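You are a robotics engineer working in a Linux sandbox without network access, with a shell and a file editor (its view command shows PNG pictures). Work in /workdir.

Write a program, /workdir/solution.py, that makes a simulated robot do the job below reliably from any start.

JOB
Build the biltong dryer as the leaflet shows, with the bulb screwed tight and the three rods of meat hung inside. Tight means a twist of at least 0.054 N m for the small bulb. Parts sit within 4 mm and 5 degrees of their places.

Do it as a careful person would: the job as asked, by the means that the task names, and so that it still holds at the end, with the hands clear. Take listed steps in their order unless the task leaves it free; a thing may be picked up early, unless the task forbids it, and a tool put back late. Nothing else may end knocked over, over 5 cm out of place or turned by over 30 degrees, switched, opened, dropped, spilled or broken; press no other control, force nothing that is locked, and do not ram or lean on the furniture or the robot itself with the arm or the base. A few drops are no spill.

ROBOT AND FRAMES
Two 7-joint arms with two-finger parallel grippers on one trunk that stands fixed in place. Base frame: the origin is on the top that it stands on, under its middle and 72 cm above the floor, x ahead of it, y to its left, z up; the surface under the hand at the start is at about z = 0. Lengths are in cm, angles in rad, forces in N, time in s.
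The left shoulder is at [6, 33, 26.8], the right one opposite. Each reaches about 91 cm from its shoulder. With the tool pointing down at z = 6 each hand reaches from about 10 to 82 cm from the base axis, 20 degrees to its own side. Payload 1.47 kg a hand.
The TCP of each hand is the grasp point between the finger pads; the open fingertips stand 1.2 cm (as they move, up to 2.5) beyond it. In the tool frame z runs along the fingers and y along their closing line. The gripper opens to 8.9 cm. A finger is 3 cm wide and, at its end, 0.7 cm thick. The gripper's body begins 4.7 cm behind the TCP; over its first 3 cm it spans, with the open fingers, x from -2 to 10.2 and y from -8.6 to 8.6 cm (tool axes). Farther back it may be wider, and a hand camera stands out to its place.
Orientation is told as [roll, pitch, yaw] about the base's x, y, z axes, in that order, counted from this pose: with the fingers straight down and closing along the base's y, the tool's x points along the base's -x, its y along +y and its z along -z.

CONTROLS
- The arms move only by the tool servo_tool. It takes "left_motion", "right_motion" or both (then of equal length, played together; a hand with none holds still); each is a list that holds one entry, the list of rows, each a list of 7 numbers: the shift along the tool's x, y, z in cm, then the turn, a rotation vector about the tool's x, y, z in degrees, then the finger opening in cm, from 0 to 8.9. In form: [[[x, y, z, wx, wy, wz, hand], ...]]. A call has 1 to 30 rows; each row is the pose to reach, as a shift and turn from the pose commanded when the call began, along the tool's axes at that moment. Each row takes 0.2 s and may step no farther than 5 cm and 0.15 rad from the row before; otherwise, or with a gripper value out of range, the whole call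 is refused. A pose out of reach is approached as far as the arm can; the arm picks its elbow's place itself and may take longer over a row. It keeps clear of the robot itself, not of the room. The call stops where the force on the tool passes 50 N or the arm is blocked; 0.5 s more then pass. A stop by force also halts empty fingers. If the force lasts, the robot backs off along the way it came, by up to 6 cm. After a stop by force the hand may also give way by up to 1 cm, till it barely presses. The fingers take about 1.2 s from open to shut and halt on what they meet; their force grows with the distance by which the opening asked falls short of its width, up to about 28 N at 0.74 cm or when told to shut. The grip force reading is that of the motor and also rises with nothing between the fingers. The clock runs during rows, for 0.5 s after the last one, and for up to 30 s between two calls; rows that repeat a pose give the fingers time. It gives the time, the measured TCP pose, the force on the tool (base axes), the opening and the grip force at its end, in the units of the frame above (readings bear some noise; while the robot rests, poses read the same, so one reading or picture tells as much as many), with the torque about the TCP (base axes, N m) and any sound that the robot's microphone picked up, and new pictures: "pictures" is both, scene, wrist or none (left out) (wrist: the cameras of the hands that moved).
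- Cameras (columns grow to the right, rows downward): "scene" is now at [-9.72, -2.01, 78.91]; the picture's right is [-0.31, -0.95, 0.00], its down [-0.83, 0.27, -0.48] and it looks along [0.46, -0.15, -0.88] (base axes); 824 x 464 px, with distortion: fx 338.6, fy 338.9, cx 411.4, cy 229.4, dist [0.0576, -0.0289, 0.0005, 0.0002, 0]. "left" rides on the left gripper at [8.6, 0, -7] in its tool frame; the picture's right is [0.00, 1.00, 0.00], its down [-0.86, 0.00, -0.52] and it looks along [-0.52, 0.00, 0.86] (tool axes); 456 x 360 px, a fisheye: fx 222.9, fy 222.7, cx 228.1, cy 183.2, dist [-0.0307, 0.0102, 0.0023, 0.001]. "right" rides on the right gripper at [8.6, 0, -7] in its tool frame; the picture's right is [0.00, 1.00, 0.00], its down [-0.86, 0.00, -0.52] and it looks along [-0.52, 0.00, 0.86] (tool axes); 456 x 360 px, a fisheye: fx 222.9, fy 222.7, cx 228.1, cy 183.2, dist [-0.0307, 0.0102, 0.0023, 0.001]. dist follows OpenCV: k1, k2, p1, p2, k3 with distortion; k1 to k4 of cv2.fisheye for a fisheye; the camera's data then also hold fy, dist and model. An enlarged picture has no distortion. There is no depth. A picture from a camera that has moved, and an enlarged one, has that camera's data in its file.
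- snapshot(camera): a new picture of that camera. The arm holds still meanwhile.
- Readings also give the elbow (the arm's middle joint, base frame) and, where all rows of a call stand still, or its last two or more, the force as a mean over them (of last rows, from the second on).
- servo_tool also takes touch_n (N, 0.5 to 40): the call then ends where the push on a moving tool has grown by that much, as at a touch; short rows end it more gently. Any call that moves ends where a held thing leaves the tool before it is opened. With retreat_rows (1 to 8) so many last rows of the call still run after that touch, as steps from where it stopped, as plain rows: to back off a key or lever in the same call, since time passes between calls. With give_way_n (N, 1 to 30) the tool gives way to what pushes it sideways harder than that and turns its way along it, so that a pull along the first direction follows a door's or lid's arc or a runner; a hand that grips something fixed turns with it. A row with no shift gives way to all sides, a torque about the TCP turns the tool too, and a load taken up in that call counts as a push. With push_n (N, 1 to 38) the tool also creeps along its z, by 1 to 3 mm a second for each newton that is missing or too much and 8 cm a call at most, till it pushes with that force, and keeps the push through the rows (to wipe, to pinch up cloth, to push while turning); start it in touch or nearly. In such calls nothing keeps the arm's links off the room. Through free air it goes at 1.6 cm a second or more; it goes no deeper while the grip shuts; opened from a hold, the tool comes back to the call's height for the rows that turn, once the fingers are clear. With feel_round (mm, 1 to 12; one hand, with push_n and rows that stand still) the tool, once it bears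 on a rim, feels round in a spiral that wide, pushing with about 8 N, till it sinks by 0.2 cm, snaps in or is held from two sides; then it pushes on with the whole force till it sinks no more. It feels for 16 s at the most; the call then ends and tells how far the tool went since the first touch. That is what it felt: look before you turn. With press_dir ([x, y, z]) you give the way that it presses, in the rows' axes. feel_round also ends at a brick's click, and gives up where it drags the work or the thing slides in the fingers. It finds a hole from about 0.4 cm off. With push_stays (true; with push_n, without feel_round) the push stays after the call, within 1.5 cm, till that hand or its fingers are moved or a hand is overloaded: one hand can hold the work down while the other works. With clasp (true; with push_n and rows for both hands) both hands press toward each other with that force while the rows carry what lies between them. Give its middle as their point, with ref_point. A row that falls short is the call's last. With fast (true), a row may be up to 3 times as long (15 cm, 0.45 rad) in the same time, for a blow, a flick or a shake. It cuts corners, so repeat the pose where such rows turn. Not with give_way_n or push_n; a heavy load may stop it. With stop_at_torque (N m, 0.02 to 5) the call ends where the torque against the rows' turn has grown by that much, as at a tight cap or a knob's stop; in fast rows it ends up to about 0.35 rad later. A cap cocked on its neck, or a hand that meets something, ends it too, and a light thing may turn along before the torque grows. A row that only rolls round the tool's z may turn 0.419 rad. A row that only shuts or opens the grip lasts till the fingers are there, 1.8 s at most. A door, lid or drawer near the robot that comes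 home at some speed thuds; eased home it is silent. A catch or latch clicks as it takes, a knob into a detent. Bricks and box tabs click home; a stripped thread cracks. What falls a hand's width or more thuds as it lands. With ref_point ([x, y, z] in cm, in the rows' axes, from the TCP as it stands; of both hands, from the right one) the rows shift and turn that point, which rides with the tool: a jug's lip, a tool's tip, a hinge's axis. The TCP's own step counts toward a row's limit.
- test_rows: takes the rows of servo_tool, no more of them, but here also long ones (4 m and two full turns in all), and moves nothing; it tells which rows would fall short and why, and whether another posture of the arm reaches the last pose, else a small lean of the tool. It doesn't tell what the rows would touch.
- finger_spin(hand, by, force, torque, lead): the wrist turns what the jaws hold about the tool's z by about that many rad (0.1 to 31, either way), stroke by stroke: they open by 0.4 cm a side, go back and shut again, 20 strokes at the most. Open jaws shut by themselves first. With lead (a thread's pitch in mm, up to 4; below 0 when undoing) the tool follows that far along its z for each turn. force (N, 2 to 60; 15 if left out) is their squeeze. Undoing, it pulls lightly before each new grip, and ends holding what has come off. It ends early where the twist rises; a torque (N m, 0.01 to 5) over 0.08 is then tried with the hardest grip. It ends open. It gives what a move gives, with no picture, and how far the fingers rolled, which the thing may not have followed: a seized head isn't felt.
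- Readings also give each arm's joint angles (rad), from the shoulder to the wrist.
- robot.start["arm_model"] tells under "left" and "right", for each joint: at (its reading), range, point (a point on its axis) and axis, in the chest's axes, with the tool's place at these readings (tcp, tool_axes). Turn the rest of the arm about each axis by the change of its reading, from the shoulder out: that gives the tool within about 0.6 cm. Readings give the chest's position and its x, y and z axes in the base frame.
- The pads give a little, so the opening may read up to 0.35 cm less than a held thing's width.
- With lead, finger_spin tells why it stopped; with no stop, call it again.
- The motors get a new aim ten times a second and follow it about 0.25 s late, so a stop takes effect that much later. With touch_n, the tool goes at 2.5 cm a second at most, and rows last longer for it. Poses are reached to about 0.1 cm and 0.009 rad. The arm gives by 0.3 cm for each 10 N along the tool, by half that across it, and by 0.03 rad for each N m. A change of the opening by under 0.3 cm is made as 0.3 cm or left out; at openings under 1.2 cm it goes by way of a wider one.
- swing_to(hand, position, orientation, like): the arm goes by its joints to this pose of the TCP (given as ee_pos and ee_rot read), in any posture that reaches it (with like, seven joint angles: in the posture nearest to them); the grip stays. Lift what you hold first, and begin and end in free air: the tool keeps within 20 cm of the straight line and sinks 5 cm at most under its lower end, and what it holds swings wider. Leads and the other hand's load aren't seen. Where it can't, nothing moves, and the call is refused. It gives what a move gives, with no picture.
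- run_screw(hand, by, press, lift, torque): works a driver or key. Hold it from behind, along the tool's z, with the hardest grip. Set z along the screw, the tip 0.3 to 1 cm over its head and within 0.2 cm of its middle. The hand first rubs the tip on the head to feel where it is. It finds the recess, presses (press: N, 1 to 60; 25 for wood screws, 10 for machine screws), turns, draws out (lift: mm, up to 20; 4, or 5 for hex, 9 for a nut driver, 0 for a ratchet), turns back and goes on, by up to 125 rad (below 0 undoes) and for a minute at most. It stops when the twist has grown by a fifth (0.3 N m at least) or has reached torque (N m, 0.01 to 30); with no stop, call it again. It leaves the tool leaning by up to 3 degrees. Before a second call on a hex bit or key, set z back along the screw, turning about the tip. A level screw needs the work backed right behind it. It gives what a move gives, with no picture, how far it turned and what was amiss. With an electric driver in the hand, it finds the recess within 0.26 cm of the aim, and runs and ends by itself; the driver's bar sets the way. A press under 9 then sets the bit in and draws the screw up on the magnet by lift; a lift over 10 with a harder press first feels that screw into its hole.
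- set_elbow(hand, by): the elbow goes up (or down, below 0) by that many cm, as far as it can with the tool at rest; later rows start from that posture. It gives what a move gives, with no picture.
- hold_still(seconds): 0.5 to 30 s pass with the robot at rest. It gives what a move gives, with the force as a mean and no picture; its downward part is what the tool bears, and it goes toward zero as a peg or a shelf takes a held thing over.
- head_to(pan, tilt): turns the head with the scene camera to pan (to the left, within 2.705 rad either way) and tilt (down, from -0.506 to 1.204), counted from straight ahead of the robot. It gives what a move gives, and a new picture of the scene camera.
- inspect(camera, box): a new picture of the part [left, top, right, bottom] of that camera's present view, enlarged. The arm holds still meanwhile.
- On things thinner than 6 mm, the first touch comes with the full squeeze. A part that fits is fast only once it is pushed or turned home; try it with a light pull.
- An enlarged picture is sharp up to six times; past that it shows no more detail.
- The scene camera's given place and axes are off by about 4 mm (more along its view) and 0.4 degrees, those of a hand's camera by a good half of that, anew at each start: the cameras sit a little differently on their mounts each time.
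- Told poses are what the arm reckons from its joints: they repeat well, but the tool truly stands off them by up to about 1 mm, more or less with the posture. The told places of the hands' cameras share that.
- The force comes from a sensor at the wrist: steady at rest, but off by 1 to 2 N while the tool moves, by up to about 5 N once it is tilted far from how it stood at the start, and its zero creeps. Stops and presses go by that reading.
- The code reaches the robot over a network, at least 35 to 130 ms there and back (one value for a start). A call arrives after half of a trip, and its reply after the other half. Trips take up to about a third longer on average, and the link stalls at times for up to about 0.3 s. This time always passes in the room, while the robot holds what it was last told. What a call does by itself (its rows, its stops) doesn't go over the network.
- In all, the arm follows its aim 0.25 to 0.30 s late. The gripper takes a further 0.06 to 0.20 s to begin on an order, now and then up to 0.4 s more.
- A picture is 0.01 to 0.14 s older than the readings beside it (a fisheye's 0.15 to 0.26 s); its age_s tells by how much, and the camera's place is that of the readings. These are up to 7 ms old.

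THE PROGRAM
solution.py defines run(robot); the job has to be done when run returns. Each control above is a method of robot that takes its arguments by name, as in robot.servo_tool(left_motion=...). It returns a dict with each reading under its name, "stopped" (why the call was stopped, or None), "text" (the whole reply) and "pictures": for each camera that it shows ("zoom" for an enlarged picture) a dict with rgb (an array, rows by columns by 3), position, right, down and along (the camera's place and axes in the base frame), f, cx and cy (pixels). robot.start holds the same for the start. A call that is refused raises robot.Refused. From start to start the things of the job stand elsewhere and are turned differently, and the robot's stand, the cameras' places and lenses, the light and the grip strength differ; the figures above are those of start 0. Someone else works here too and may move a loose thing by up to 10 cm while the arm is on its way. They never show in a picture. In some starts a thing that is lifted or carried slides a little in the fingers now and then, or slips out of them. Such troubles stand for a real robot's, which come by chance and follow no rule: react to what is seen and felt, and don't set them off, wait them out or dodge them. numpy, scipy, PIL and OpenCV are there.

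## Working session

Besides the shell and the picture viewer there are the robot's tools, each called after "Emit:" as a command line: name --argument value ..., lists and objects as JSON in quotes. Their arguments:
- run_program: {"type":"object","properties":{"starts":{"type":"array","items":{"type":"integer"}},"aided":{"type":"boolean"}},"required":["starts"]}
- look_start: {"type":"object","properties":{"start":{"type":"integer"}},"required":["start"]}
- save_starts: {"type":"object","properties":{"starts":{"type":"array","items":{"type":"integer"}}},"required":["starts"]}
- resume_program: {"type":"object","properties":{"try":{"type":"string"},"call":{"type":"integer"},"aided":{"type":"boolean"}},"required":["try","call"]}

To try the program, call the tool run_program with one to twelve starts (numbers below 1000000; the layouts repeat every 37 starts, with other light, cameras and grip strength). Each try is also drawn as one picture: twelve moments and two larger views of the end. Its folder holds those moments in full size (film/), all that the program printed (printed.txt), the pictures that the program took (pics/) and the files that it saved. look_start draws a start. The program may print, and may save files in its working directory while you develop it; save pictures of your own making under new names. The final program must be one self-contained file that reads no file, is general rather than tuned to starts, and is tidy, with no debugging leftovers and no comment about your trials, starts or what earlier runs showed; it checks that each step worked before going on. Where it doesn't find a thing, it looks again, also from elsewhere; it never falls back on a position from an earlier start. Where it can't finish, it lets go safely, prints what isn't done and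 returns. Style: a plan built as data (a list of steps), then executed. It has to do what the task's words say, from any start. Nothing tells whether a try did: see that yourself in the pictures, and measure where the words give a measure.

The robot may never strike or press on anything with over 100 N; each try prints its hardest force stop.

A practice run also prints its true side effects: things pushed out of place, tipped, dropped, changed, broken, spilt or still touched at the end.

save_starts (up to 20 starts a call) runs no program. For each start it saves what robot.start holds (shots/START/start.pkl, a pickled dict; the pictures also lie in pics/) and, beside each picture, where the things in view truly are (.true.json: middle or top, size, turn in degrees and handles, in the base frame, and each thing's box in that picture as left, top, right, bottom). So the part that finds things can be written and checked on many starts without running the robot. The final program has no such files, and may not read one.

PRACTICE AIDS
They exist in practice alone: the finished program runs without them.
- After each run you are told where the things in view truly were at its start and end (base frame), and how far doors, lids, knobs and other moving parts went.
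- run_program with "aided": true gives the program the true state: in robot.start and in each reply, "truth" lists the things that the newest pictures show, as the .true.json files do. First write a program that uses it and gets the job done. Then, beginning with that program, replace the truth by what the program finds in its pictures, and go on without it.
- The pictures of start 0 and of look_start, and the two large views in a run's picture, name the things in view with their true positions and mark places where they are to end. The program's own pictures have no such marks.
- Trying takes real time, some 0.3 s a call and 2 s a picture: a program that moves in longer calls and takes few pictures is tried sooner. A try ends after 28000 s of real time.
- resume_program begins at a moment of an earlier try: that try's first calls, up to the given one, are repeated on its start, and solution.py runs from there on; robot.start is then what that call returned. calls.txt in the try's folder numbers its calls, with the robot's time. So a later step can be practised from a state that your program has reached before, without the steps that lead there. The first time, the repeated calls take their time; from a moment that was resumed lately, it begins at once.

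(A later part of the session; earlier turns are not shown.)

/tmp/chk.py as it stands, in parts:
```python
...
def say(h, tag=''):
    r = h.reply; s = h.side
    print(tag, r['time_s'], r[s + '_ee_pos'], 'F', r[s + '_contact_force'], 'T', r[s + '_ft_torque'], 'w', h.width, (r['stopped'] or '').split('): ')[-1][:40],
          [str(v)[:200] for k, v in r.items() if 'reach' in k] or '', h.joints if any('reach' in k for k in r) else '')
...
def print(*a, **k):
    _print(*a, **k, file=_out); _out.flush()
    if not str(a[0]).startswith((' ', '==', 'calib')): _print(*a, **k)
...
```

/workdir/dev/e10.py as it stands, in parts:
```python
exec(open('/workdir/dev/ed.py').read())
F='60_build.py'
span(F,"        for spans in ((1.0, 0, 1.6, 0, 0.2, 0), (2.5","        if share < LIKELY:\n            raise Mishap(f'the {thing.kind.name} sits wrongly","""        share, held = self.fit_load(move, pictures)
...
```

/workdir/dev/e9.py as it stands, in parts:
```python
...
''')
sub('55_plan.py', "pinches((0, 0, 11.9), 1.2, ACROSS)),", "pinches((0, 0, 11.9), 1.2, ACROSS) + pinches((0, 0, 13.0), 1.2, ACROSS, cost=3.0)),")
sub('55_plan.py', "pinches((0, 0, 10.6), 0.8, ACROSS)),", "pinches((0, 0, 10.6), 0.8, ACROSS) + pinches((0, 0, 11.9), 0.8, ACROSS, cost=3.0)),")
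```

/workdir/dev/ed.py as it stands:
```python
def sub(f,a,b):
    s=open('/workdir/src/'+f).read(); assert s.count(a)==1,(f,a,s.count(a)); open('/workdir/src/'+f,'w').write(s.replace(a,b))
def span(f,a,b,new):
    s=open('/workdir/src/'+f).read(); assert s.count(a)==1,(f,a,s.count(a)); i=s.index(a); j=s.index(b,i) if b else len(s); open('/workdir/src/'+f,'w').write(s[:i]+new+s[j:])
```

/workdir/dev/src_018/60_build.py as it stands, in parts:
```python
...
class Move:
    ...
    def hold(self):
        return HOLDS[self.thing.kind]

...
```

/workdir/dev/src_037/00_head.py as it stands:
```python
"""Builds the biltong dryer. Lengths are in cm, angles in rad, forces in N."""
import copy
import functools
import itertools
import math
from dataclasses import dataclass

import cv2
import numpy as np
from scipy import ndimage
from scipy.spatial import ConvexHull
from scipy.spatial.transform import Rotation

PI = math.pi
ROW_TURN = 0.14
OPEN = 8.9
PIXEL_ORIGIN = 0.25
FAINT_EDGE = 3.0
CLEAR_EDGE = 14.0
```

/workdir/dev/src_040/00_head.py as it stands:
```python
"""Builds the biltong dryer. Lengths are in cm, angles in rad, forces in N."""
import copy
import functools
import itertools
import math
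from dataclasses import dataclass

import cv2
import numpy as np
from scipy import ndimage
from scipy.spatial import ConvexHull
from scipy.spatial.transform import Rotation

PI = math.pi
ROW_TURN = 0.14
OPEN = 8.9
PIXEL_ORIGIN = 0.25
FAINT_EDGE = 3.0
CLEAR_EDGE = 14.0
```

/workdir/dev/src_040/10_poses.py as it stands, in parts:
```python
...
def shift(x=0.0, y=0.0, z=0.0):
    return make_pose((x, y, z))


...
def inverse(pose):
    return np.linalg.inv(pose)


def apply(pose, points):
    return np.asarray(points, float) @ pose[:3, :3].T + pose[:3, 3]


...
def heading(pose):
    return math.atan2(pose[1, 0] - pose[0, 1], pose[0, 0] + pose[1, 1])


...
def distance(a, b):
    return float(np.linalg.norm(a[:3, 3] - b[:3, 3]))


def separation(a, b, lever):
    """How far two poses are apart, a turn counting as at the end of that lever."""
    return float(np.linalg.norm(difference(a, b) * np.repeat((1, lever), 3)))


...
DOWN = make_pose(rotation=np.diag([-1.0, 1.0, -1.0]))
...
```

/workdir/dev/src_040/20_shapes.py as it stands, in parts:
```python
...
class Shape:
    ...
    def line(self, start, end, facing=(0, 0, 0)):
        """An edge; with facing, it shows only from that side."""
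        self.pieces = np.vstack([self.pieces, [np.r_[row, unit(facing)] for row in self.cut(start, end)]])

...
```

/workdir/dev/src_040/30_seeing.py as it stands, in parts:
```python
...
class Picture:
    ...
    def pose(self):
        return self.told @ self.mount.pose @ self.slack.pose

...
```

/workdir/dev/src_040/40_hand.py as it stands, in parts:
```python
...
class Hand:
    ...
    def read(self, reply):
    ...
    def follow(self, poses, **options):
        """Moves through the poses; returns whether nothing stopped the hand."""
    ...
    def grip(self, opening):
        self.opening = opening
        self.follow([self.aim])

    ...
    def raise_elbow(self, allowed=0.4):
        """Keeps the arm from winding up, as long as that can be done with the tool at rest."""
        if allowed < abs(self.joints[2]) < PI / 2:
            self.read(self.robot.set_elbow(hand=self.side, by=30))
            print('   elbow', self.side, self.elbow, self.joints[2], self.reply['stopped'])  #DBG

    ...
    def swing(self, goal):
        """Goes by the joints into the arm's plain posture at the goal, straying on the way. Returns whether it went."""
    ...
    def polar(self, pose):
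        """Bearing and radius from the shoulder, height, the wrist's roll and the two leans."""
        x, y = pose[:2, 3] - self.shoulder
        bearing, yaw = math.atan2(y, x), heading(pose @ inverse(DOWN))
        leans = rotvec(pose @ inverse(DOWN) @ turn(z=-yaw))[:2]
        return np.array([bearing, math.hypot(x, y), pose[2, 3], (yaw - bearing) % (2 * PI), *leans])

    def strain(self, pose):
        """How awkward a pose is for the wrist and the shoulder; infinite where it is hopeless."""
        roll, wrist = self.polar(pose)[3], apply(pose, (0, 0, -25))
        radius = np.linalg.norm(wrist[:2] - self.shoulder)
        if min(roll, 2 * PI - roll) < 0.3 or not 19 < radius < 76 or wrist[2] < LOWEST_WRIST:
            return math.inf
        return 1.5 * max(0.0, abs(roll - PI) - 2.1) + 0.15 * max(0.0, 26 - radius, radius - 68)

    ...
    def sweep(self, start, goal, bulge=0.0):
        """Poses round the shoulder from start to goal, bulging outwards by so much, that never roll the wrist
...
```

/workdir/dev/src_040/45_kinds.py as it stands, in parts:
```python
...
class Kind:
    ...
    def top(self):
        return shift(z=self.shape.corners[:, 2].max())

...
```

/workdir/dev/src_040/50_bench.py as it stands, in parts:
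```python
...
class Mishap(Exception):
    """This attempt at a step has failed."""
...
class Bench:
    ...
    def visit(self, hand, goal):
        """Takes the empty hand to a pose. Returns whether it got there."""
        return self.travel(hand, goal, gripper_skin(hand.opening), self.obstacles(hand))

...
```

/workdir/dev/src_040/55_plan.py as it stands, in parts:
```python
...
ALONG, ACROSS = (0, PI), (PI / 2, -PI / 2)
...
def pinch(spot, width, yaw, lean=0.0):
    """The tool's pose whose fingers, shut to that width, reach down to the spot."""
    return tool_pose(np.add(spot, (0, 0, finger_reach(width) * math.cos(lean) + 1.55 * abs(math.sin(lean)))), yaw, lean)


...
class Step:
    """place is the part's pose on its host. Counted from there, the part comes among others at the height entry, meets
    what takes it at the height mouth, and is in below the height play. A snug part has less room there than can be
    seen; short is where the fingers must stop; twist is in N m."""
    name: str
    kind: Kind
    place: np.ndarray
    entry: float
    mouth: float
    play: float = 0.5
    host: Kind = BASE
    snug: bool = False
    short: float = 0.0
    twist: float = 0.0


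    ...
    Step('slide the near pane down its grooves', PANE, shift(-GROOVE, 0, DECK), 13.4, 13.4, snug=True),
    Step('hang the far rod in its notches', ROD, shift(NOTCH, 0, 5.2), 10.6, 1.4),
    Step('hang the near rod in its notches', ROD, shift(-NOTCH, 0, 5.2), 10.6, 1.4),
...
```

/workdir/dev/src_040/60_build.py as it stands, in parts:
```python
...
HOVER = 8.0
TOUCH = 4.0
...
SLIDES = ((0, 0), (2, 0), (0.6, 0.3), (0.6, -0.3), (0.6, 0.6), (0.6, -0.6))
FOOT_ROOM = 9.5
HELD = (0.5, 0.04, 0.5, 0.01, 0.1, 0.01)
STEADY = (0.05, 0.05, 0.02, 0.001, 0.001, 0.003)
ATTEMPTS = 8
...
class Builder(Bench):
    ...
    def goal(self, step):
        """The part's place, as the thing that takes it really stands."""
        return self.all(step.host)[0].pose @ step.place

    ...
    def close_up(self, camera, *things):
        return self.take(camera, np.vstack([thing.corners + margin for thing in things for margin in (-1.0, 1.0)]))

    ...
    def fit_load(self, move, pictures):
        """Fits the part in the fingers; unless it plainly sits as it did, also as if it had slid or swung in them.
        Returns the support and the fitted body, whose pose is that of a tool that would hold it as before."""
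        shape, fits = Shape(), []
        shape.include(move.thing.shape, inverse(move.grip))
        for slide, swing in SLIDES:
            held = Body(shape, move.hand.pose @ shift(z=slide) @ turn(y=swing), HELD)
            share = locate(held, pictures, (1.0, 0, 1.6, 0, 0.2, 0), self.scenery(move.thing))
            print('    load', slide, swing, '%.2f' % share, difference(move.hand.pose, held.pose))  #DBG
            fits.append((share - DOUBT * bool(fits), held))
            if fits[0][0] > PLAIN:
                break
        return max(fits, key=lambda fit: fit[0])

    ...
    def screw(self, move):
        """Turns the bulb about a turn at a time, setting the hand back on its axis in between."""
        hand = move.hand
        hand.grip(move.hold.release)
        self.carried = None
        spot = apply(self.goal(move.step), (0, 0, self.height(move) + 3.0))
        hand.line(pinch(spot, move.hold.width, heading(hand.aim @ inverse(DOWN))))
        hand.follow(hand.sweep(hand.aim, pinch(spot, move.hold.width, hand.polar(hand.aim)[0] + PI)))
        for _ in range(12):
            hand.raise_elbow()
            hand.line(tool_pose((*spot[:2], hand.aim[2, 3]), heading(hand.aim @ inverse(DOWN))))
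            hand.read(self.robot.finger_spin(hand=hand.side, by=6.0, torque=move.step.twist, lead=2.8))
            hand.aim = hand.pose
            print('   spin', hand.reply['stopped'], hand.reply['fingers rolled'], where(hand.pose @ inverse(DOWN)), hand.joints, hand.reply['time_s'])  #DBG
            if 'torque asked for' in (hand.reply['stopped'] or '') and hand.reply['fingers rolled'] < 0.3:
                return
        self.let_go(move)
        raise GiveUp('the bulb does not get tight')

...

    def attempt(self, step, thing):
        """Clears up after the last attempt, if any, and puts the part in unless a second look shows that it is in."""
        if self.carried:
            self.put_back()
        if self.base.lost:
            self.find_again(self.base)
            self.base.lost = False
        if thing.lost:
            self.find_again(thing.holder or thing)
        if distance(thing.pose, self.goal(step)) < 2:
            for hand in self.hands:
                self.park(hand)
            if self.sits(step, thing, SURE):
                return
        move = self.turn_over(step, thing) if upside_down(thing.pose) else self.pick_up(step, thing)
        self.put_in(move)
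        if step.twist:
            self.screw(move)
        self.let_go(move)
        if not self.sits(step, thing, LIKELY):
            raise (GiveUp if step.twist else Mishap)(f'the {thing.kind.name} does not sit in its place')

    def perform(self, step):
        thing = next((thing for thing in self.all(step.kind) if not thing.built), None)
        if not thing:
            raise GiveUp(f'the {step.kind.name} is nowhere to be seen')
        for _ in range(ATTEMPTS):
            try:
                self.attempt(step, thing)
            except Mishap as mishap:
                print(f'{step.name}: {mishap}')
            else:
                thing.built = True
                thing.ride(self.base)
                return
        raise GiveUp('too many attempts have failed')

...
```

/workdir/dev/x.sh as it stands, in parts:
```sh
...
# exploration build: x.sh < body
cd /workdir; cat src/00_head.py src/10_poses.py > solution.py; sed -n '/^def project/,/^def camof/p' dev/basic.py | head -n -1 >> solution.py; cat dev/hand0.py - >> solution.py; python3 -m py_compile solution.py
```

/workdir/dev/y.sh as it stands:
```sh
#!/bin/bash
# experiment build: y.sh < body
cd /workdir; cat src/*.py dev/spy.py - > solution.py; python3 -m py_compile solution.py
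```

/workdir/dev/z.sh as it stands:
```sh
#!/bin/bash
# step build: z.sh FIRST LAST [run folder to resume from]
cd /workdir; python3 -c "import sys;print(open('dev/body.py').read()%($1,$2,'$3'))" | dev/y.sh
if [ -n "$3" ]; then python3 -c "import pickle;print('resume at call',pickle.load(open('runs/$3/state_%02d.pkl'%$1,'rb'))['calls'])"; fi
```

```bash
cd /workdir; cat > dev/e11.py <<'EOF'
exec(open('/workdir/dev/ed.py').read())
sub('00_head.py','import math\n','import math\nimport time\n')
sub('55_plan.py','''    seen; short is where the fingers must stop; twist is in N m."""''','''    seen; one that dangles may be left swinging; short is where the fingers must stop; twist is in N m."""''')
sub('55_plan.py','''    snug: bool = False\n''','''    snug: bool = False\n    dangles: bool = False\n''')
s=open('/workdir/src/55_plan.py').read().replace('5.2), 10.6, 1.4),','5.2), 10.6, 1.4, dangles=True),'); open('/workdir/src/55_plan.py','w').write(s)
sub('60_build.py','''        for slide, swing in SLIDES:\n''','''        for slide, swing in SLIDES if move.thing.kind.turns else SLIDES[:1]:\n''')
sub('60_build.py','''        """Fits the part in the fingers; unless it plainly sits as it did, also as if it had slid or swung in them.
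        Returns the support and the fitted body, whose pose is that of a tool that would hold it as before."""''',
'''        """Fits the part in the fingers; unless it is round or plainly sits as it did, also as if it had slid or swung.
        Returns the support and the fitted body, whose pose is that of a tool that would hold it as before."""''')
span('60_build.py','''        hand = move.hand
        hand.grip(move.hold.release)
        self.carried = None
        spot =''','''            hand.read(self.robot.finger_spin''','''        hand, hold, spot = move.hand, move.hold, apply(self.goal(move.step), (0, 0, 2.7))
        hand.grip(hold.release)
        self.carried = None
        hand.line(pinch(spot, hold.width, heading(hand.aim @ inverse(DOWN))))
        hand.follow(hand.sweep(hand.aim, pinch(spot, hold.width, hand.polar(hand.aim)[0] + PI)))
        for _ in range(12):
            hand.raise_elbow()
            hand.grip(hold.release)
            hand.line(pinch(spot, hold.width, heading(hand.aim @ inverse(DOWN))))
''')
sub('60_build.py','''    def attempt(self, step, thing):''','''    def swings(self, thing):
        """Whether pictures of the thing that are taken one after another differ."""
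        layers = []
        for _ in range(4):
            picture = self.close_up(self.scene, thing)
            layers.append(cv2.GaussianBlur(picture.rgb, (0, 0), 1.5) / picture.rgb.mean())
            time.sleep(0.1)
        pixel = distance(picture.pose, thing.pose) / picture.data['f']
        print('   stirs %.2f' % (np.count_nonzero(np.ptp(layers, axis=0).max(axis=2) > 0.17) * pixel ** 2), picture.number)  #DBG
        return np.count_nonzero(np.ptp(layers, axis=0).max(axis=2) > 0.17) * pixel ** 2 > STIRRING_AREA

    def steady(self, thing):
        """Stops a hanging thing's swing by resting the fingertips on its top."""
        hand = min(self.hands, key=lambda hand: distance(hand.pose, thing.pose))
        rest = min((pinch(apply(thing.pose, thing.kind.top[:3, 3]), 0.0, heading(thing.pose) + yaw) for yaw in ACROSS),
                   key=lambda pose: hand.strain(pose) + separation(hand.aim, pose, 1))
        hand.opening = 0.0
        if not self.visit(hand, shift(z=4) @ rest):
            raise Mishap('the hand was stopped on its way')
        for _ in range(3):
            hand.line(shift(z=0.5) @ rest, 0.5, touch_n=TOUCH)
            hand.line(shift(z=-0.5) @ rest, 0.25, touch_n=TOUCH)
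            say(hand, '   steadied %.2f' % (hand.pose[2, 3] - rest[2, 3]))  #DBG
            hand.line(shift(z=0.4) @ hand.aim, 0.1)
            hand.line(shift(z=HOVER) @ rest)
            if not self.swings(thing):
                return
        print(f'The {thing.kind.name} still seems to swing.')

    def attempt(self, step, thing):''')
sub('60_build.py','''                self.attempt(step, thing)
''','''                self.attempt(step, thing)
                if step.dangles:
                    self.steady(thing)
''')
sub('60_build.py','''FOOT_ROOM = 9.5\n''','''FOOT_ROOM = 9.5\nSTIRRING_AREA = 2.0\n''')
EOF
python3 dev/e11.py; grep -n -A14 "== step 2\|== step 3" runs/040_start76/log.txt | cut -c1-200 | head -60; tail -22 runs/040_start76/log.txt | cut -c1-200
```

```text
94:== step 2 set the left dish in its pocket calls 118 cpu 69 [0.798, -0.302]
95-  take left (20.95 21.58 3.90 y162.9 t2.0) put (21.82 -1.44 4.49 y90.2 t0.1)
96-   elbow left [-11.79  44.2   47.89] 0.07 None
97-   examine dish 0.84 0.75 0.81 (22.15 25.86 0.51 y72.9 t2.0) -> (22.18 25.48 0.54 y74.4 t0.2) 40
98-   examine dish 0.51 (22.18 25.48 0.54 y74.4 t0.2) -> (22.15 25.50 0.49 y74.4 t0.2) 42
99-   near 0.12
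100-   failed 311.7 [21.0, 21.27, 8.57] F [-0.1, 0.3, 0.0] T [-0.04, 0.01, 0.02] w 2.6   
101-set the left dish in its pocket: the dish was not where it had been
102-   cand dish 0.47 0.52 (24.28 31.52 0.50 y72.8 t2.5)
103-  take left (26.94 30.59 4.17 y72.6 t16.7) put (26.21 1.27 4.82 y-179.8 t14.8)
104-   examine dish 0.88 0.87 0.88 (24.28 31.52 0.50 y72.8 t2.5) -> (24.37 31.11 0.75 y73.5 t0.2) 49
105-   examine dish 0.91 (24.37 31.11 0.75 y73.5 t0.2) -> (24.37 31.09 0.78 y73.5 t0.4) 51
106-   near 0.99
107-   gripped 355.1 [26.92, 30.4, 4.56] F [-0.1, 0.5, 1.4] T [-0.04, 0.13, 0.01] w 0.32   
108-   examine dish 0.74 (24.37 31.09 0.78 y73.5 t0.4) -> (24.44 31.12 0.75 y73.5 t0.2) 52
--
118:== step 3 set the right dish in its pocket calls 169 cpu 84 [0.302, -0.302]
119-  take left (26.42 50.89 3.42 y162.3 t1.0) put (26.24 -17.69 4.48 y0.2 t0.1)
120-   elbow left [-4.11 28.58 54.5 ] -0.213 None
121-   examine dish 0.74 0.74 0.74 (25.59 48.37 -0.07 y-17.7 t1.0) -> (25.65 48.07 0.03 y-18.0 t0.1) 59
122-   examine dish 0.80 (25.65 48.07 0.03 y-18.0 t0.1) -> (25.65 48.05 0.04 y-18.0 t0.2) 61
123-   near 0.81
124-   gripped 394.2 [26.51, 50.6, 3.48] F [-0.2, 0.0, 1.8] T [-0.1, 0.16, 0.0] w 0.32   
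125-   examine dish 0.73 (25.65 48.05 0.04 y-18.0 t0.2) -> (25.65 48.21 0.09 y-18.5 t0.7) 62
126-   travel stop 397.3 [26.77, 49.82, 19.43] F [0.1, 0.2, 0.0] T [-0.03, 0.03, 0.01] w 0.0 the held thing left the tool; the comman  
127-   travel not possible left (26.24 -17.69 7.08 y0.2 t0.1)
128-SLIP dish (25.84 47.27 16.00 y-20.7 t0.6) 397.3
129-set the right dish in its pocket: the dish slipped from the fingers
130-  take left (26.48 50.63 3.48 y-18.0 t0.2) put (26.24 -17.69 4.48 y-179.8 t0.1)
131-   elbow left [ 1.6  22.48 54.3 ] 0.339 None
132-   examine dish 0.33 0.14 0.23 (25.65 48.05 0.04 y-18.0 t0.2) -> (25.18 49.39 -0.06 y-0.6 t11.6) 63
   cand dish 0.15 0.27 (13.37 39.19 3.10 y-135.9 t65.8)
   cand dish 0.15 0.25 (15.21 38.50 6.13 y-136.6 t77.0)
   cand dish 0.15 0.24 (14.76 39.19 4.88 y-156.8 t70.7)
   cand dish 0.15 0.24 (14.63 39.14 4.84 y-152.2 t69.1)
   cand dish 0.15 0.21 (13.31 39.52 3.18 y126.5 t83.0)
   cand dish 0.14 0.22 (13.24 39.71 3.27 y131.7 t83.7)
   cand dish 0.14 0.19 (12.85 39.47 2.56 y-54.6 t74.9)
   cand dish 0.14 0.28 (12.44 40.27 2.53 y121.7 t80.2)
   cand dish 0.14 0.20 (14.29 39.28 4.55 y-124.0 t73.7)
   cand dish 0.14 0.25 (13.28 39.91 3.19 y-59.7 t70.8)
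   cand dish 0.14 0.22 (15.06 37.32 4.14 y133.5 t83.1)
   cand dish 0.14 0.23 (13.74 39.07 2.82 y125.3 t66.6)
   cand dish 0.14 0.26 (14.51 37.33 1.93 y-55.4 t67.6)
   cand dish 0.14 0.29 (7.89 37.89 5.47 y6.7 t69.9)
   elbow left [15.91 24.12 53.4 ] 0.82 None
   elbow left [-5.39 37.2  54.02] 0.295 None
   elbow left [-1.52 32.11 55.6 ] 0.567 None
   elbow right [ 15.78 -33.11  54.88] -0.646 None
   travel not possible right (35.35 -58.95 31.68 y-134.2 t2.9)
   travel not possible right (25.80 -63.19 32.18 y180.0 t11.5)
   elbow right [ -4.29 -33.21  54.69] -0.328 None
GIVE UP 3 the dish is nowhere to be seen
```

View /workdir/runs/040_start76/film.png

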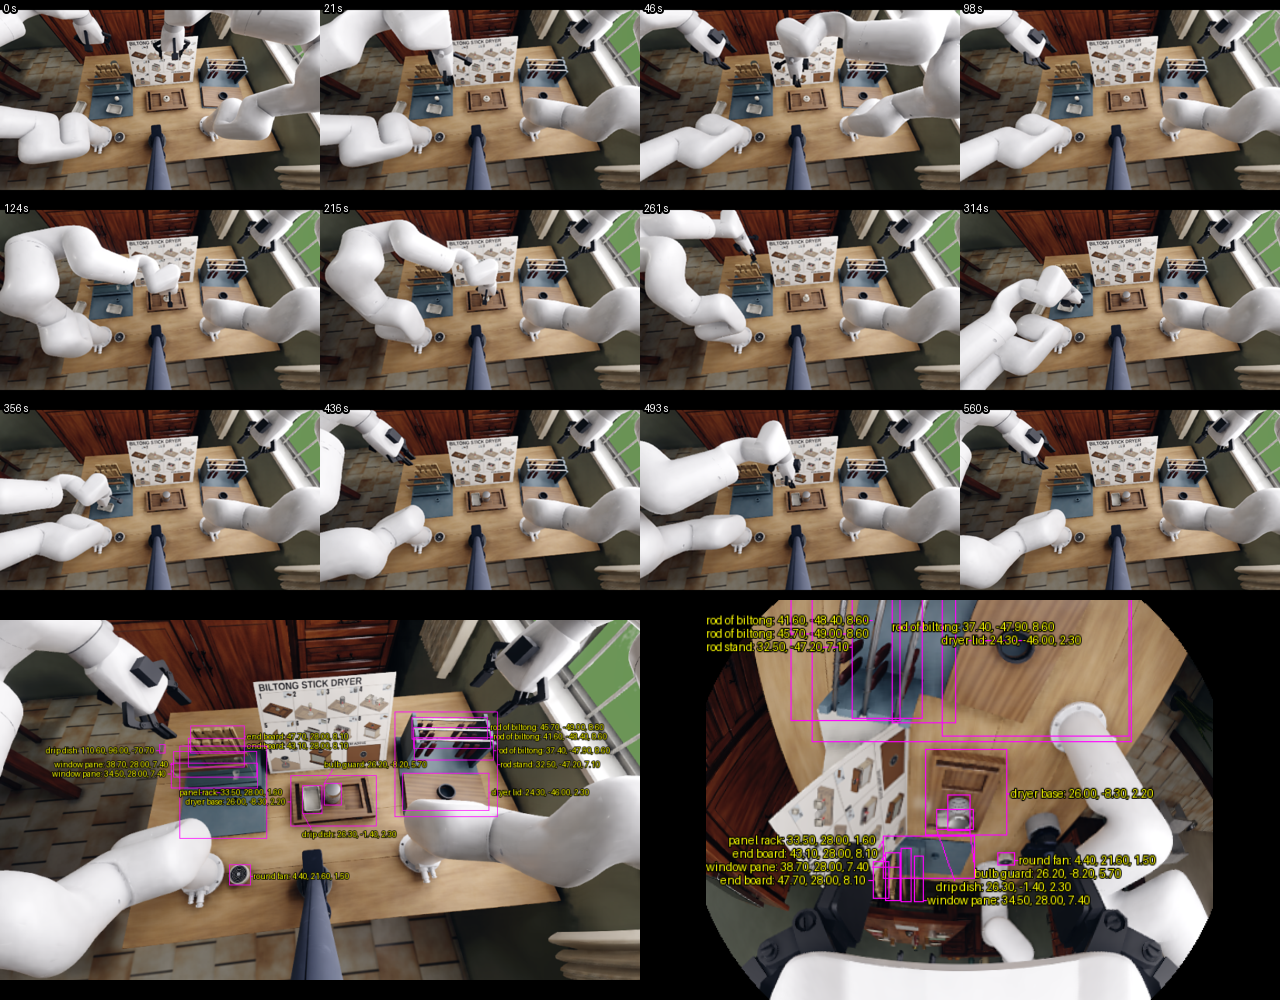

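```bash
cd /workdir; grep -v "cand \|elbow\|load \|near wall" runs/040_start105/log.txt | sed -n '/== step 1 /,/== step 4/p' | cut -c1-190 | head -90; grep "== step" runs/040_start105/log.txt | cut -c1-80
```

```text
== step 1 set the guard over the bulb calls 91 cpu 62 [0.152, -0.283]
  take left (65.17 15.60 5.38 y-105.0 t0.5) put (31.02 -13.50 8.26 y-149.8 t0.1)
   examine guard 0.24 0.23 0.24 (65.18 15.65 -0.47 y-0.0 t0.5) -> (66.06 15.28 0.68 y-0.0 t6.9) 27
   failed 281.8 [65.15, 15.59, 13.41] F [-0.2, 0.3, -0.1] T [-0.03, -0.02, -0.02] w 7.24  ['row 1'] [0.6, 0.621, -0.408, 1.501, 0.255, 1.075, 1.445]
set the guard over the bulb: the guard was not where it had been
   no reach: ['row 13, 14, 15, 16, 17 (row 13: the arm is stretched; short by 1.1 cm and 0.122 rad; no clear posture reaches the last pose from here; it does with 
   no reach: ['row 13, 14, 15, 16, 17 (row 13: the arm is stretched; short by 1.1 cm and 0.122 rad; no clear posture reaches the last pose from here; it does with 
   travel not possible left (71.10 15.65 31.65 y180.0 t2.9)
   no reach: ['row 19, 20, 21 (row 19: the arm is stretched; short by 6.8 cm and 0.0 rad; another posture of the arm reaches the last pose)']
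   no reach: ['row 18, 19, 20 (row 18: the arm is stretched; short by 3.0 cm and 0.0 rad; another posture of the arm reaches the last pose)']
   no reach: ['row 17, 18, 19 (row 17: the arm is stretched; short by 3.0 cm and 0.0 rad; another posture of the arm reaches the last pose)']
   no reach: ['row 19, 20 (row 19: the arm is stretched; short by 6.8 cm and 0.0 rad; another posture of the arm reaches the last pose)']
   no reach: ['row 18, 19, 20, 21, 22, 23, 24 (row 18: the arm is stretched; short by 6.9 cm and 0.0 rad; another posture of the arm reaches the last pose)']
   no reach: ['row 19, 20, 21 (row 19: the arm is stretched; short by 1.2 cm and 0.0 rad; another posture of the arm reaches the last pose)']
   no reach: ['row 18, 19 (row 18: the arm is stretched; short by 1.2 cm and 0.0 rad; another posture of the arm reaches the last pose)']
   no reach: ['row 17, 18 (row 17: the arm is stretched; short by 1.3 cm and 0.0 rad; another posture of the arm reaches the last pose)']
   no reach: ['row 19, 20 (row 19: the arm is stretched; short by 1.2 cm and 0.0 rad; another posture of the arm reaches the last pose)']
   no reach: ['row 18, 19, 20, 21, 22, 23, 24 (row 18: the arm is stretched; short by 4.8 cm and 0.0 rad; another posture of the arm reaches the last pose)']
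   option refused left True (70.29 11.41 5.79 y105.0 t2.3)
   no reach: ['row 18, 19, 20, 21 (row 18: the arm is stretched; short by 3.2 cm and 0.0 rad; another posture of the arm reaches the last pose)']
   no reach: ['row 18, 19, 20 (row 18: the arm is stretched; short by 6.8 cm and 0.0 rad; another posture of the arm reaches the last pose)']
   no reach: ['row 17, 18 (row 17: the arm is stretched; short by 6.8 cm and 0.0 rad; another posture of the arm reaches the last pose)']
   no reach: ['row 18, 19, 20 (row 18: the arm is stretched; short by 6.8 cm and 0.0 rad; another posture of the arm reaches the last pose)']
   no reach: ['row 17, 18, 19, 20, 21, 22, 23, 24 (row 17: the arm is stretched; short by 3.0 cm and 0.0 rad; another posture of the arm reaches the last pose)']
   no reach: ['row 18, 19, 20, 21 (row 18: the arm is stretched; short by 1.2 cm and 0.0 rad; another posture of the arm reaches the last pose)']
   no reach: ['row 18, 19 (row 18: the arm is stretched; short by 4.7 cm and 0.0 rad; another posture of the arm reaches the last pose)']
   no reach: ['row 17, 18 (row 17: the arm is stretched; short by 4.7 cm and 0.0 rad; another posture of the arm reaches the last pose)']
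   no reach: ['row 18, 19 (row 18: the arm is stretched; short by 1.2 cm and 0.0 rad; another posture of the arm reaches the last pose)']
   no reach: ['row 17, 18, 19, 20, 21, 22, 23, 24 (row 17: the arm is stretched; short by 1.2 cm and 0.0 rad; another posture of the arm reaches the last pose)']
   option refused left True (70.29 11.41 5.79 y135.0 t2.3)
   no reach: ['row 18, 19, 20, 21 (row 18: the arm is stretched; short by 6.9 cm and 0.0 rad; another posture of the arm reaches the last pose)']
   no reach: ['row 17, 18, 19 (row 17: the arm is stretched; short by 6.9 cm and 0.0 rad; another posture of the arm reaches the last pose)']
   no reach: ['row 16, 17, 18 (row 16: the arm is stretched; short by 6.9 cm and 0.0 rad; another posture of the arm reaches the last pose)']
   no reach: ['row 18, 19 (row 18: the arm is stretched; short by 6.9 cm and 0.0 rad; another posture of the arm reaches the last pose)']
   no reach: ['row 16, 17, 18, 19, 20, 21, 22, 23, 24 (row 16: the arm is stretched; short by 3.2 cm and 0.0 rad; another posture of the arm reaches the last pose)
   no reach: ['row 18, 19, 20 (row 18: the arm is stretched; short by 4.7 cm and 0.0 rad; another posture of the arm reaches the last pose)']
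   no reach: ['row 17, 18 (row 17: the arm is stretched; short by 1.2 cm and 0.0 rad; another posture of the arm reaches the last pose)']
   no reach: ['row 16, 17 (row 16: the arm is stretched; short by 1.2 cm and 0.0 rad; another posture of the arm reaches the last pose)']
   no reach: ['row 18, 19 (row 18: the arm is stretched; short by 4.7 cm and 0.0 rad; another posture of the arm reaches the last pose)']
   no reach: ['row 17, 18, 19, 20, 21, 22, 23 (row 17: the arm is stretched; short by 4.7 cm and 0.0 rad; another posture of the arm reaches the last pose)']
   option refused left True (70.29 11.41 5.79 y150.0 t2.3)
   no reach: ['row 18, 19, 20, 21 (row 18: the arm is stretched; short by 6.9 cm and 0.0 rad; another posture of the arm reaches the last pose)']
   no reach: ['row 17, 18, 19 (row 17: the arm is stretched; short by 6.9 cm and 0.0 rad; another posture of the arm reaches the last pose)']
   no reach: ['row 16, 17, 18 (row 16: the arm is stretched; short by 6.9 cm and 0.0 rad; another posture of the arm reaches the last pose)']
   no reach: ['row 18, 19 (row 18: the arm is stretched; short by 6.9 cm and 0.0 rad; another posture of the arm reaches the last pose)']
   no reach: ['row 16, 17, 18, 19, 20, 21, 22, 23, 24 (row 16: the arm is stretched; short by 3.2 cm and 0.0 rad; another posture of the arm reaches the last pose)
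   no reach: ['row 18, 19, 20 (row 18: the arm is stretched; short by 4.7 cm and 0.0 rad; another posture of the arm reaches the last pose)']
   no reach: ['row 17, 18 (row 17: the arm is stretched; short by 1.2 cm and 0.0 rad; another posture of the arm reaches the last pose)']
   no reach: ['row 16, 17 (row 16: the arm is stretched; short by 1.2 cm and 0.0 rad; another posture of the arm reaches the last pose)']
   no reach: ['row 18, 19 (row 18: the arm is stretched; short by 4.7 cm and 0.0 rad; another posture of the arm reaches the last pose)']
   no reach: ['row 17, 18, 19, 20, 21, 22, 23 (row 17: the arm is stretched; short by 4.7 cm and 0.0 rad; another posture of the arm reaches the last pose)']
   option refused left True (70.29 11.41 5.79 y165.0 t2.3)
   no reach: ['row 17, 18, 19, 20 (row 17: the arm is stretched; short by 3.2 cm and 0.0 rad; another posture of the arm reaches the last pose)']
   no reach: ['row 17, 18, 19 (row 17: the arm is stretched; short by 6.9 cm and 0.0 rad; another posture of the arm reaches the last pose)']
   no reach: ['row 16, 17, 18 (row 16: the arm is stretched; short by 6.9 cm and 0.0 rad; another posture of the arm reaches the last pose)']
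   no reach: ['row 17, 18, 19 (row 17: the arm is stretched; short by 3.2 cm and 0.0 rad; another posture of the arm reaches the last pose)']
   no reach: ['row 16, 17, 18, 19, 20, 21, 22, 23 (row 16: the arm is stretched; short by 3.2 cm and 0.0 rad; another posture of the arm reaches the last pose)']
   no reach: ['row 18, 19, 20 (row 18: the arm is stretched; short by 4.7 cm and 0.0 rad; another posture of the arm reaches the last pose)']
   no reach: ['row 17, 18 (row 17: the arm is stretched; short by 1.2 cm and 0.0 rad; another posture of the arm reaches the last pose)']
   no reach: ['row 16, 17 (row 16: the arm is stretched; short by 4.7 cm and 0.0 rad; another posture of the arm reaches the last pose)']
   no reach: ['row 18, 19 (row 18: the arm is stretched; short by 4.7 cm and 0.0 rad; another posture of the arm reaches the last pose)']
   no reach: ['row 16, 17, 18, 19, 20, 21, 22, 23 (row 16: the arm is stretched; short by 1.2 cm and 0.0 rad; another posture of the arm reaches the last pose)']
   option refused left True (70.29 11.41 5.79 y180.0 t2.3)
   no reach: ['row 17, 18, 19, 20 (row 17: the arm is stretched; short by 6.9 cm and 0.0 rad; another posture of the arm reaches the last pose)']
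   no reach: ['row 16, 17, 18 (row 16: the arm is stretched; short by 3.2 cm and 0.0 rad; another posture of the arm reaches the last pose)']
   no reach: ['row 15, 16, 17 (row 15: the arm is stretched; short by 3.2 cm and 0.0 rad; another posture of the arm reaches the last pose)']
   no reach: ['row 17, 18, 19 (row 17: the arm is stretched; short by 6.9 cm and 0.0 rad; another posture of the arm reaches the last pose)']
   no reach: ['row 16, 17, 18, 19, 20, 21, 22, 23 (row 16: the arm is stretched; short by 6.6 cm and 0.0 rad; another posture of the arm reaches the last pose)']
   no reach: ['row 17, 18, 19, 20 (row 17: the arm is stretched; short by 1.2 cm and 0.0 rad; another posture of the arm reaches the last pose)']
   no reach: ['row 17, 18 (row 17: the arm is stretched; short by 4.7 cm and 0.0 rad; another posture of the arm reaches the last pose)']
   no reach: ['row 16 (row 16: the arm is stretched; short by 4.7 cm and 0.0 rad; another posture of the arm reaches the last pose)']
   no reach: ['row 17, 18 (row 17: the arm is stretched; short by 4.7 cm and 0.0 rad; another posture of the arm reaches the last pose)']
   no reach: ['row 16, 17, 18, 19, 20, 21, 22, 23 (row 16: the arm is stretched; short by 1.2 cm and 0.0 rad; another posture of the arm reaches the last pose)']
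   option refused left True (70.29 11.41 5.79 y-165.0 t2.3)
   no reach: ['row 17, 18, 19, 20 (row 17: the arm is stretched; short by 6.8 cm and 0.0 rad; another posture of the arm reaches the last pose)']
   no reach: ['row 16, 17, 18 (row 16: the arm is stretched; short by 3.0 cm and 0.0 rad; another posture of the arm reaches the last pose)']
   no reach: ['row 15, 16, 17 (row 15: the arm is stretched; short by 3.0 cm and 0.0 rad; another posture of the arm reaches the last pose)']
   no reach: ['row 16, 17, 18 (row 16: the arm is stretched; short by 2.9 cm and 0.0 rad; another posture of the arm reaches the last pose)']
   no reach: ['row 15, 16, 17, 18, 19, 20, 21, 22, 23 (row 15: the arm is stretched; short by 3.0 cm and 0.0 rad; another posture of the arm reaches the last pose)
   no reach: ['row 17, 18, 19 (row 17: the arm is stretched; short by 4.8 cm and 0.0 rad; another posture of the arm reaches the last pose)']
   no reach: ['row 16, 17 (row 16: the arm is stretched; short by 1.2 cm and 0.0 rad; another posture of the arm reaches the last pose)']
   no reach: ['row 15, 16 (row 15: the arm is stretched; short by 1.2 cm and 0.0 rad; another posture of the arm reaches the last pose)']
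   no reach: ['row 17, 18 (row 17: the arm is stretched; short by 4.8 cm and 0.0 rad; another posture of the arm reaches the last pose)']
   no reach: ['row 16, 17, 18, 19, 20, 21, 22, 23 (row 16: the arm is stretched; short by 4.7 cm and 0.0 rad; another posture of the arm reaches the last pose)']
   option refused left True (70.29 11.41 5.79 y-150.0 t2.3)
   no reach: ['row 17, 18, 19, 20 (row 17: the arm is stretched; short by 6.9 cm and 0.0 rad; another posture of the arm reaches the last pose)']
   no reach: ['row 16, 17, 18 (row 16: the arm is stretched; short by 3.2 cm and 0.0 rad; another posture of the arm reaches the last pose)']
   no reach: ['row 15, 16, 17 (row 15: the arm is stretched; short by 3.2 cm and 0.0 rad; another posture of the arm reaches the last pose)']
   no reach: ['row 17, 18 (row 17: the arm is stretched; short by 6.9 cm and 0.0 rad; another posture of the arm reaches the last pose)']
   no reach: ['row 15, 16, 17, 18, 19, 20, 21, 22, 23 (row 15: the arm is stretched; short by 3.2 cm and 0.0 rad; another posture of the arm reaches the last pose)
== step 0 screw in the bulb calls 47 cpu 45 [-0.316, -0.283]
== step 1 set the guard over the bulb calls 91 cpu 62 [0.152, -0.283]
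== step 2 set the left dish in its pocket calls 469 cpu 110 [-0.012, -0.283]
== step 3 set the right dish in its pocket calls 494 cpu 119 [-0.093, -0.283]
== step 4 stand the right board in its slot calls 522 cpu 140 [0.145, -0.283]
== step 5 stand the left board in its slot calls 559 cpu 151 [0.349, -0.283]
== step 6 slide the far pane down its grooves calls 584 cpu 159 [0.342, -0.283]
== step 7 slide the near pane down its grooves calls 616 cpu 175 [0.241, -0.283]
```

View /workdir/runs/040_start105/film.png

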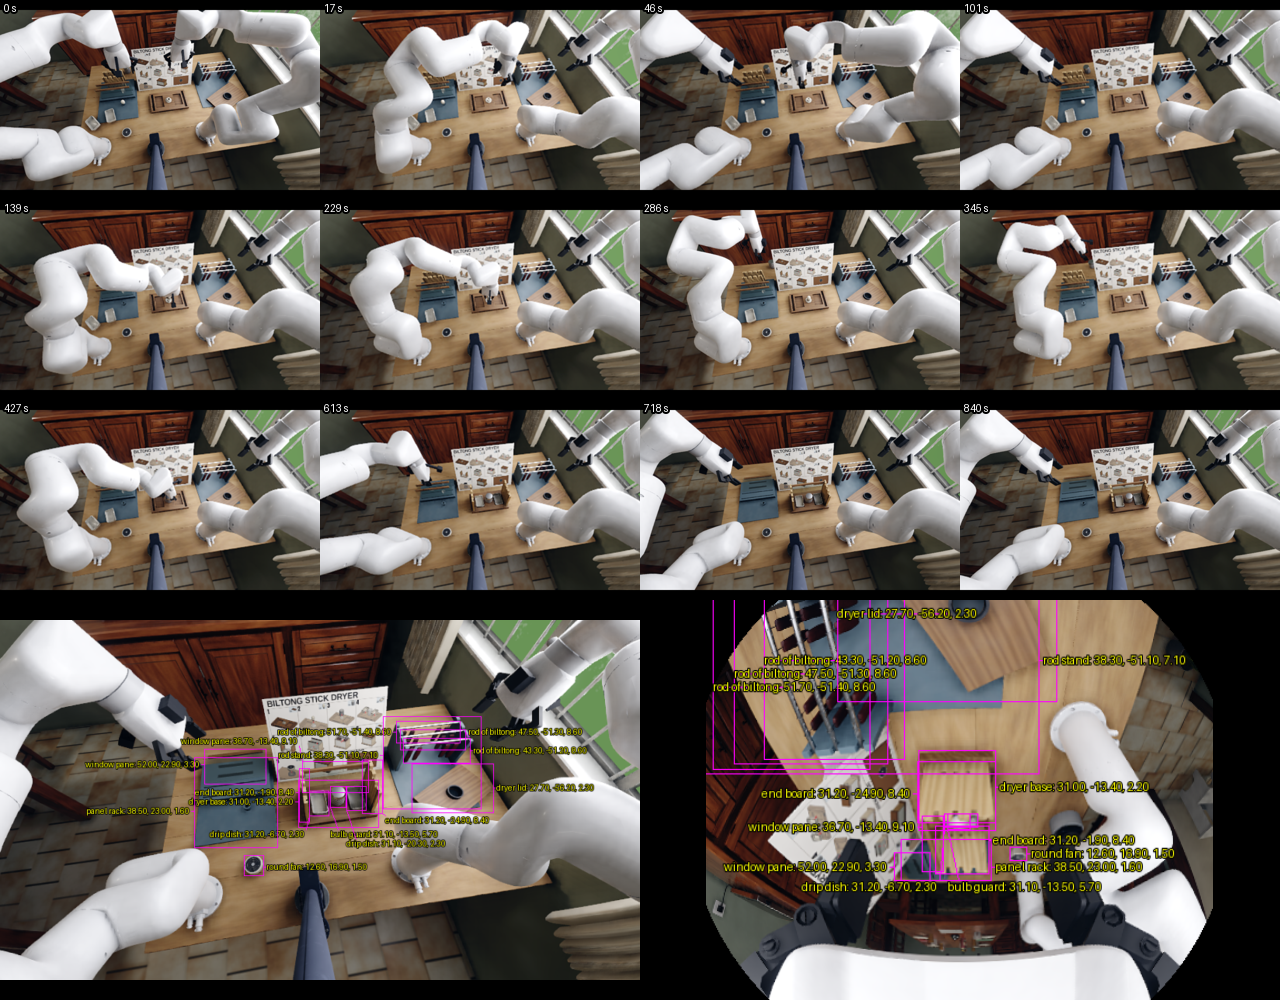

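```bash
cd /workdir; grep -v "cand \|elbow\|load \|near wall\|no reach\|option refused" runs/040_start105/log.txt | sed -n '/== step 1 /,/== step 2/p' | cut -c1-230 | head -40; grep -c "option refused" runs/040_start105/log.txt;  grep -v "cand \|elbow\|load \|near wall\|no reach\|option refused" runs/040_start105/log.txt | sed -n '/== step 7 /,$p' | cut -c1-200 | head -30; grep -h "SLIP" runs/0*/log.txt runs/0*/printed.txt | sort | uniq | awk '{print $2}' | sort | uniq -c
```

```text
== step 1 set the guard over the bulb calls 91 cpu 62 [0.152, -0.283]
  take left (65.17 15.60 5.38 y-105.0 t0.5) put (31.02 -13.50 8.26 y-149.8 t0.1)
   examine guard 0.24 0.23 0.24 (65.18 15.65 -0.47 y-0.0 t0.5) -> (66.06 15.28 0.68 y-0.0 t6.9) 27
   failed 281.8 [65.15, 15.59, 13.41] F [-0.2, 0.3, -0.1] T [-0.03, -0.02, -0.02] w 7.24  ['row 1'] [0.6, 0.621, -0.408, 1.501, 0.255, 1.075, 1.445]
set the guard over the bulb: the guard was not where it had been
   travel not possible left (71.10 15.65 31.65 y180.0 t2.9)
  take left (70.28 11.42 6.11 y89.8 t16.4) put (31.02 -13.50 8.58 y45.2 t15.0)
   examine guard 0.83 0.83 0.83 (70.47 11.26 -0.06 y-0.0 t2.3) -> (70.49 11.05 -0.15 y-0.0 t0.3) 35
   examine guard 0.87 (70.49 11.05 -0.15 y-0.0 t0.3) -> (70.50 11.03 -0.15 y-0.0 t0.3) 37
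   near 1.00
   gripped 355.9 [70.51, 11.1, 6.05] F [0.0, 0.6, 0.1] T [-0.05, 0.0, 0.0] w 5.12   
   examine guard 0.73 (70.50 11.03 -0.15 y-0.0 t0.3) -> (70.58 11.09 -0.11 y-0.0 t0.3) 38
   travel not possible left (31.02 -13.50 15.58 y45.2 t15.0)
set the guard over the bulb: the way to the dryer was blocked
  take left (70.57 11.02 6.03 y165.0 t14.8) put (31.02 -13.50 8.58 y120.2 t14.9)
   examine guard 0.83 0.83 0.58 0.60 (70.56 11.01 -0.15 y-0.0 t0.2) -> (70.66 11.25 -0.17 y-0.0 t0.3) 39
   examine guard 0.77 (70.66 11.25 -0.17 y-0.0 t0.3) -> (70.64 11.26 -0.10 y-0.0 t0.3) 41
   near 0.79
   gripped 407.8 [70.7, 11.34, 6.12] F [-0.2, 0.4, 0.5] T [-0.08, -0.01, -0.03] w 5.04   
   examine guard 0.75 (70.64 11.26 -0.10 y-0.0 t0.3) -> (70.63 11.28 -0.15 y-0.0 t1.3) 42
   base 0.90 (31.05 -13.46 -0.02 y0.2 t0.1)
   sight (31.05 -13.47 -0.02 y0.2 t0.1) held 0.76 [-0.379 -0.027  0.678  0.002  0.027  0.   ] ['0.87', '0.62', '0.91'] 43
   base 0.90 (31.10 -13.46 -0.01 y0.2 t0.1)
   sight (31.09 -13.47 -0.01 y0.2 t0.1) held 0.78 [-0.022 -0.025  0.04  -0.002 -0.006 -0.   ] ['0.82', '0.74', '0.78'] 46
   lowered to -0.20 (0, 0)
   base 0.93 (31.10 -13.47 0.01 y0.2 t0.1)
   examine guard 0.82 0.81 (31.10 -13.47 2.41 y-44.8 t0.1) -> (31.12 -13.54 2.29 y-44.8 t0.0) 51
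   planned 0.83 [ 0.05  -0.046 -0.055  0.003  0.001 -0.   ]
   placed [ 0.05  -0.046 -0.055  0.003  0.001 -0.   ]
== step 2 set the left dish in its pocket calls 469 cpu 110 [-0.012, -0.283]
26
== step 7 slide the near pane down its grooves calls 616 cpu 175 [0.241, -0.283]
  take left (43.76 22.81 13.67 y90.1 t0.3) put (25.57 -13.46 15.46 y90.1 t0.3)
   examine rack 0.74 (38.50 22.77 -0.08 y0.1 t0.3) -> (38.49 22.79 -0.08 y0.2 t0.3) 115
   examine pane 0.71 (43.69 22.81 0.59 y0.2 t0.3) -> (43.80 22.81 0.62 y0.3 t0.3) 114
   examine pane 0.80 (43.80 22.81 0.62 y0.3 t0.3) -> (43.87 22.85 0.58 y0.3 t0.5) 117
   near 0.95
   gripped 675.5 [43.71, 22.93, 13.6] F [-0.8, 0.8, 0.7] T [-0.18, -0.02, -0.13] w 0.76   
   examine pane 0.70 (43.87 22.85 0.58 y0.3 t0.5) -> (43.94 22.82 0.57 y0.3 t0.4) 118
   travel stop 677.9 [43.68, 22.86, 28.16] F [-0.1, 0.6, 0.4] T [-0.06, -0.01, -0.01] w 0.0 the held thing left the tool; the comman  
   travel not possible left (25.57 -13.46 30.06 y90.1 t0.3)
SLIP pane (43.75 22.82 15.08 y0.4 t0.3) 677.9
slide the near pane down its grooves: the pane slipped from the fingers
  take left (43.76 22.87 13.66 y-89.7 t0.5) put (25.57 -13.46 15.46 y90.1 t0.3)
   examine pane 0.37 0.32 0.40 (43.87 22.85 0.58 y0.3 t0.5) -> (44.05 22.33 0.99 y0.7 t0.9) 119
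   failed 686.3 [43.7, 22.86, 21.66] F [0.0, 0.7, 0.5] T [-0.07, 0.0, 0.0] w 2.8   
slide the near pane down its grooves: the pane was not where it had been
   travel not possible right (40.13 -64.23 31.62 y-134.2 t2.9)
   travel not possible right (30.59 -68.48 32.11 y180.0 t11.5)
GIVE UP 7 the pane is nowhere to be seen
      6 dish
      8 end
      1 fan
      4 pane
```

```bash
cd /workdir; rm -f runs/038_*/shot_*.pkl runs/04[1-5]*/shot_*.pkl; dev/z.sh 0 13
```

```text
(no output)
```

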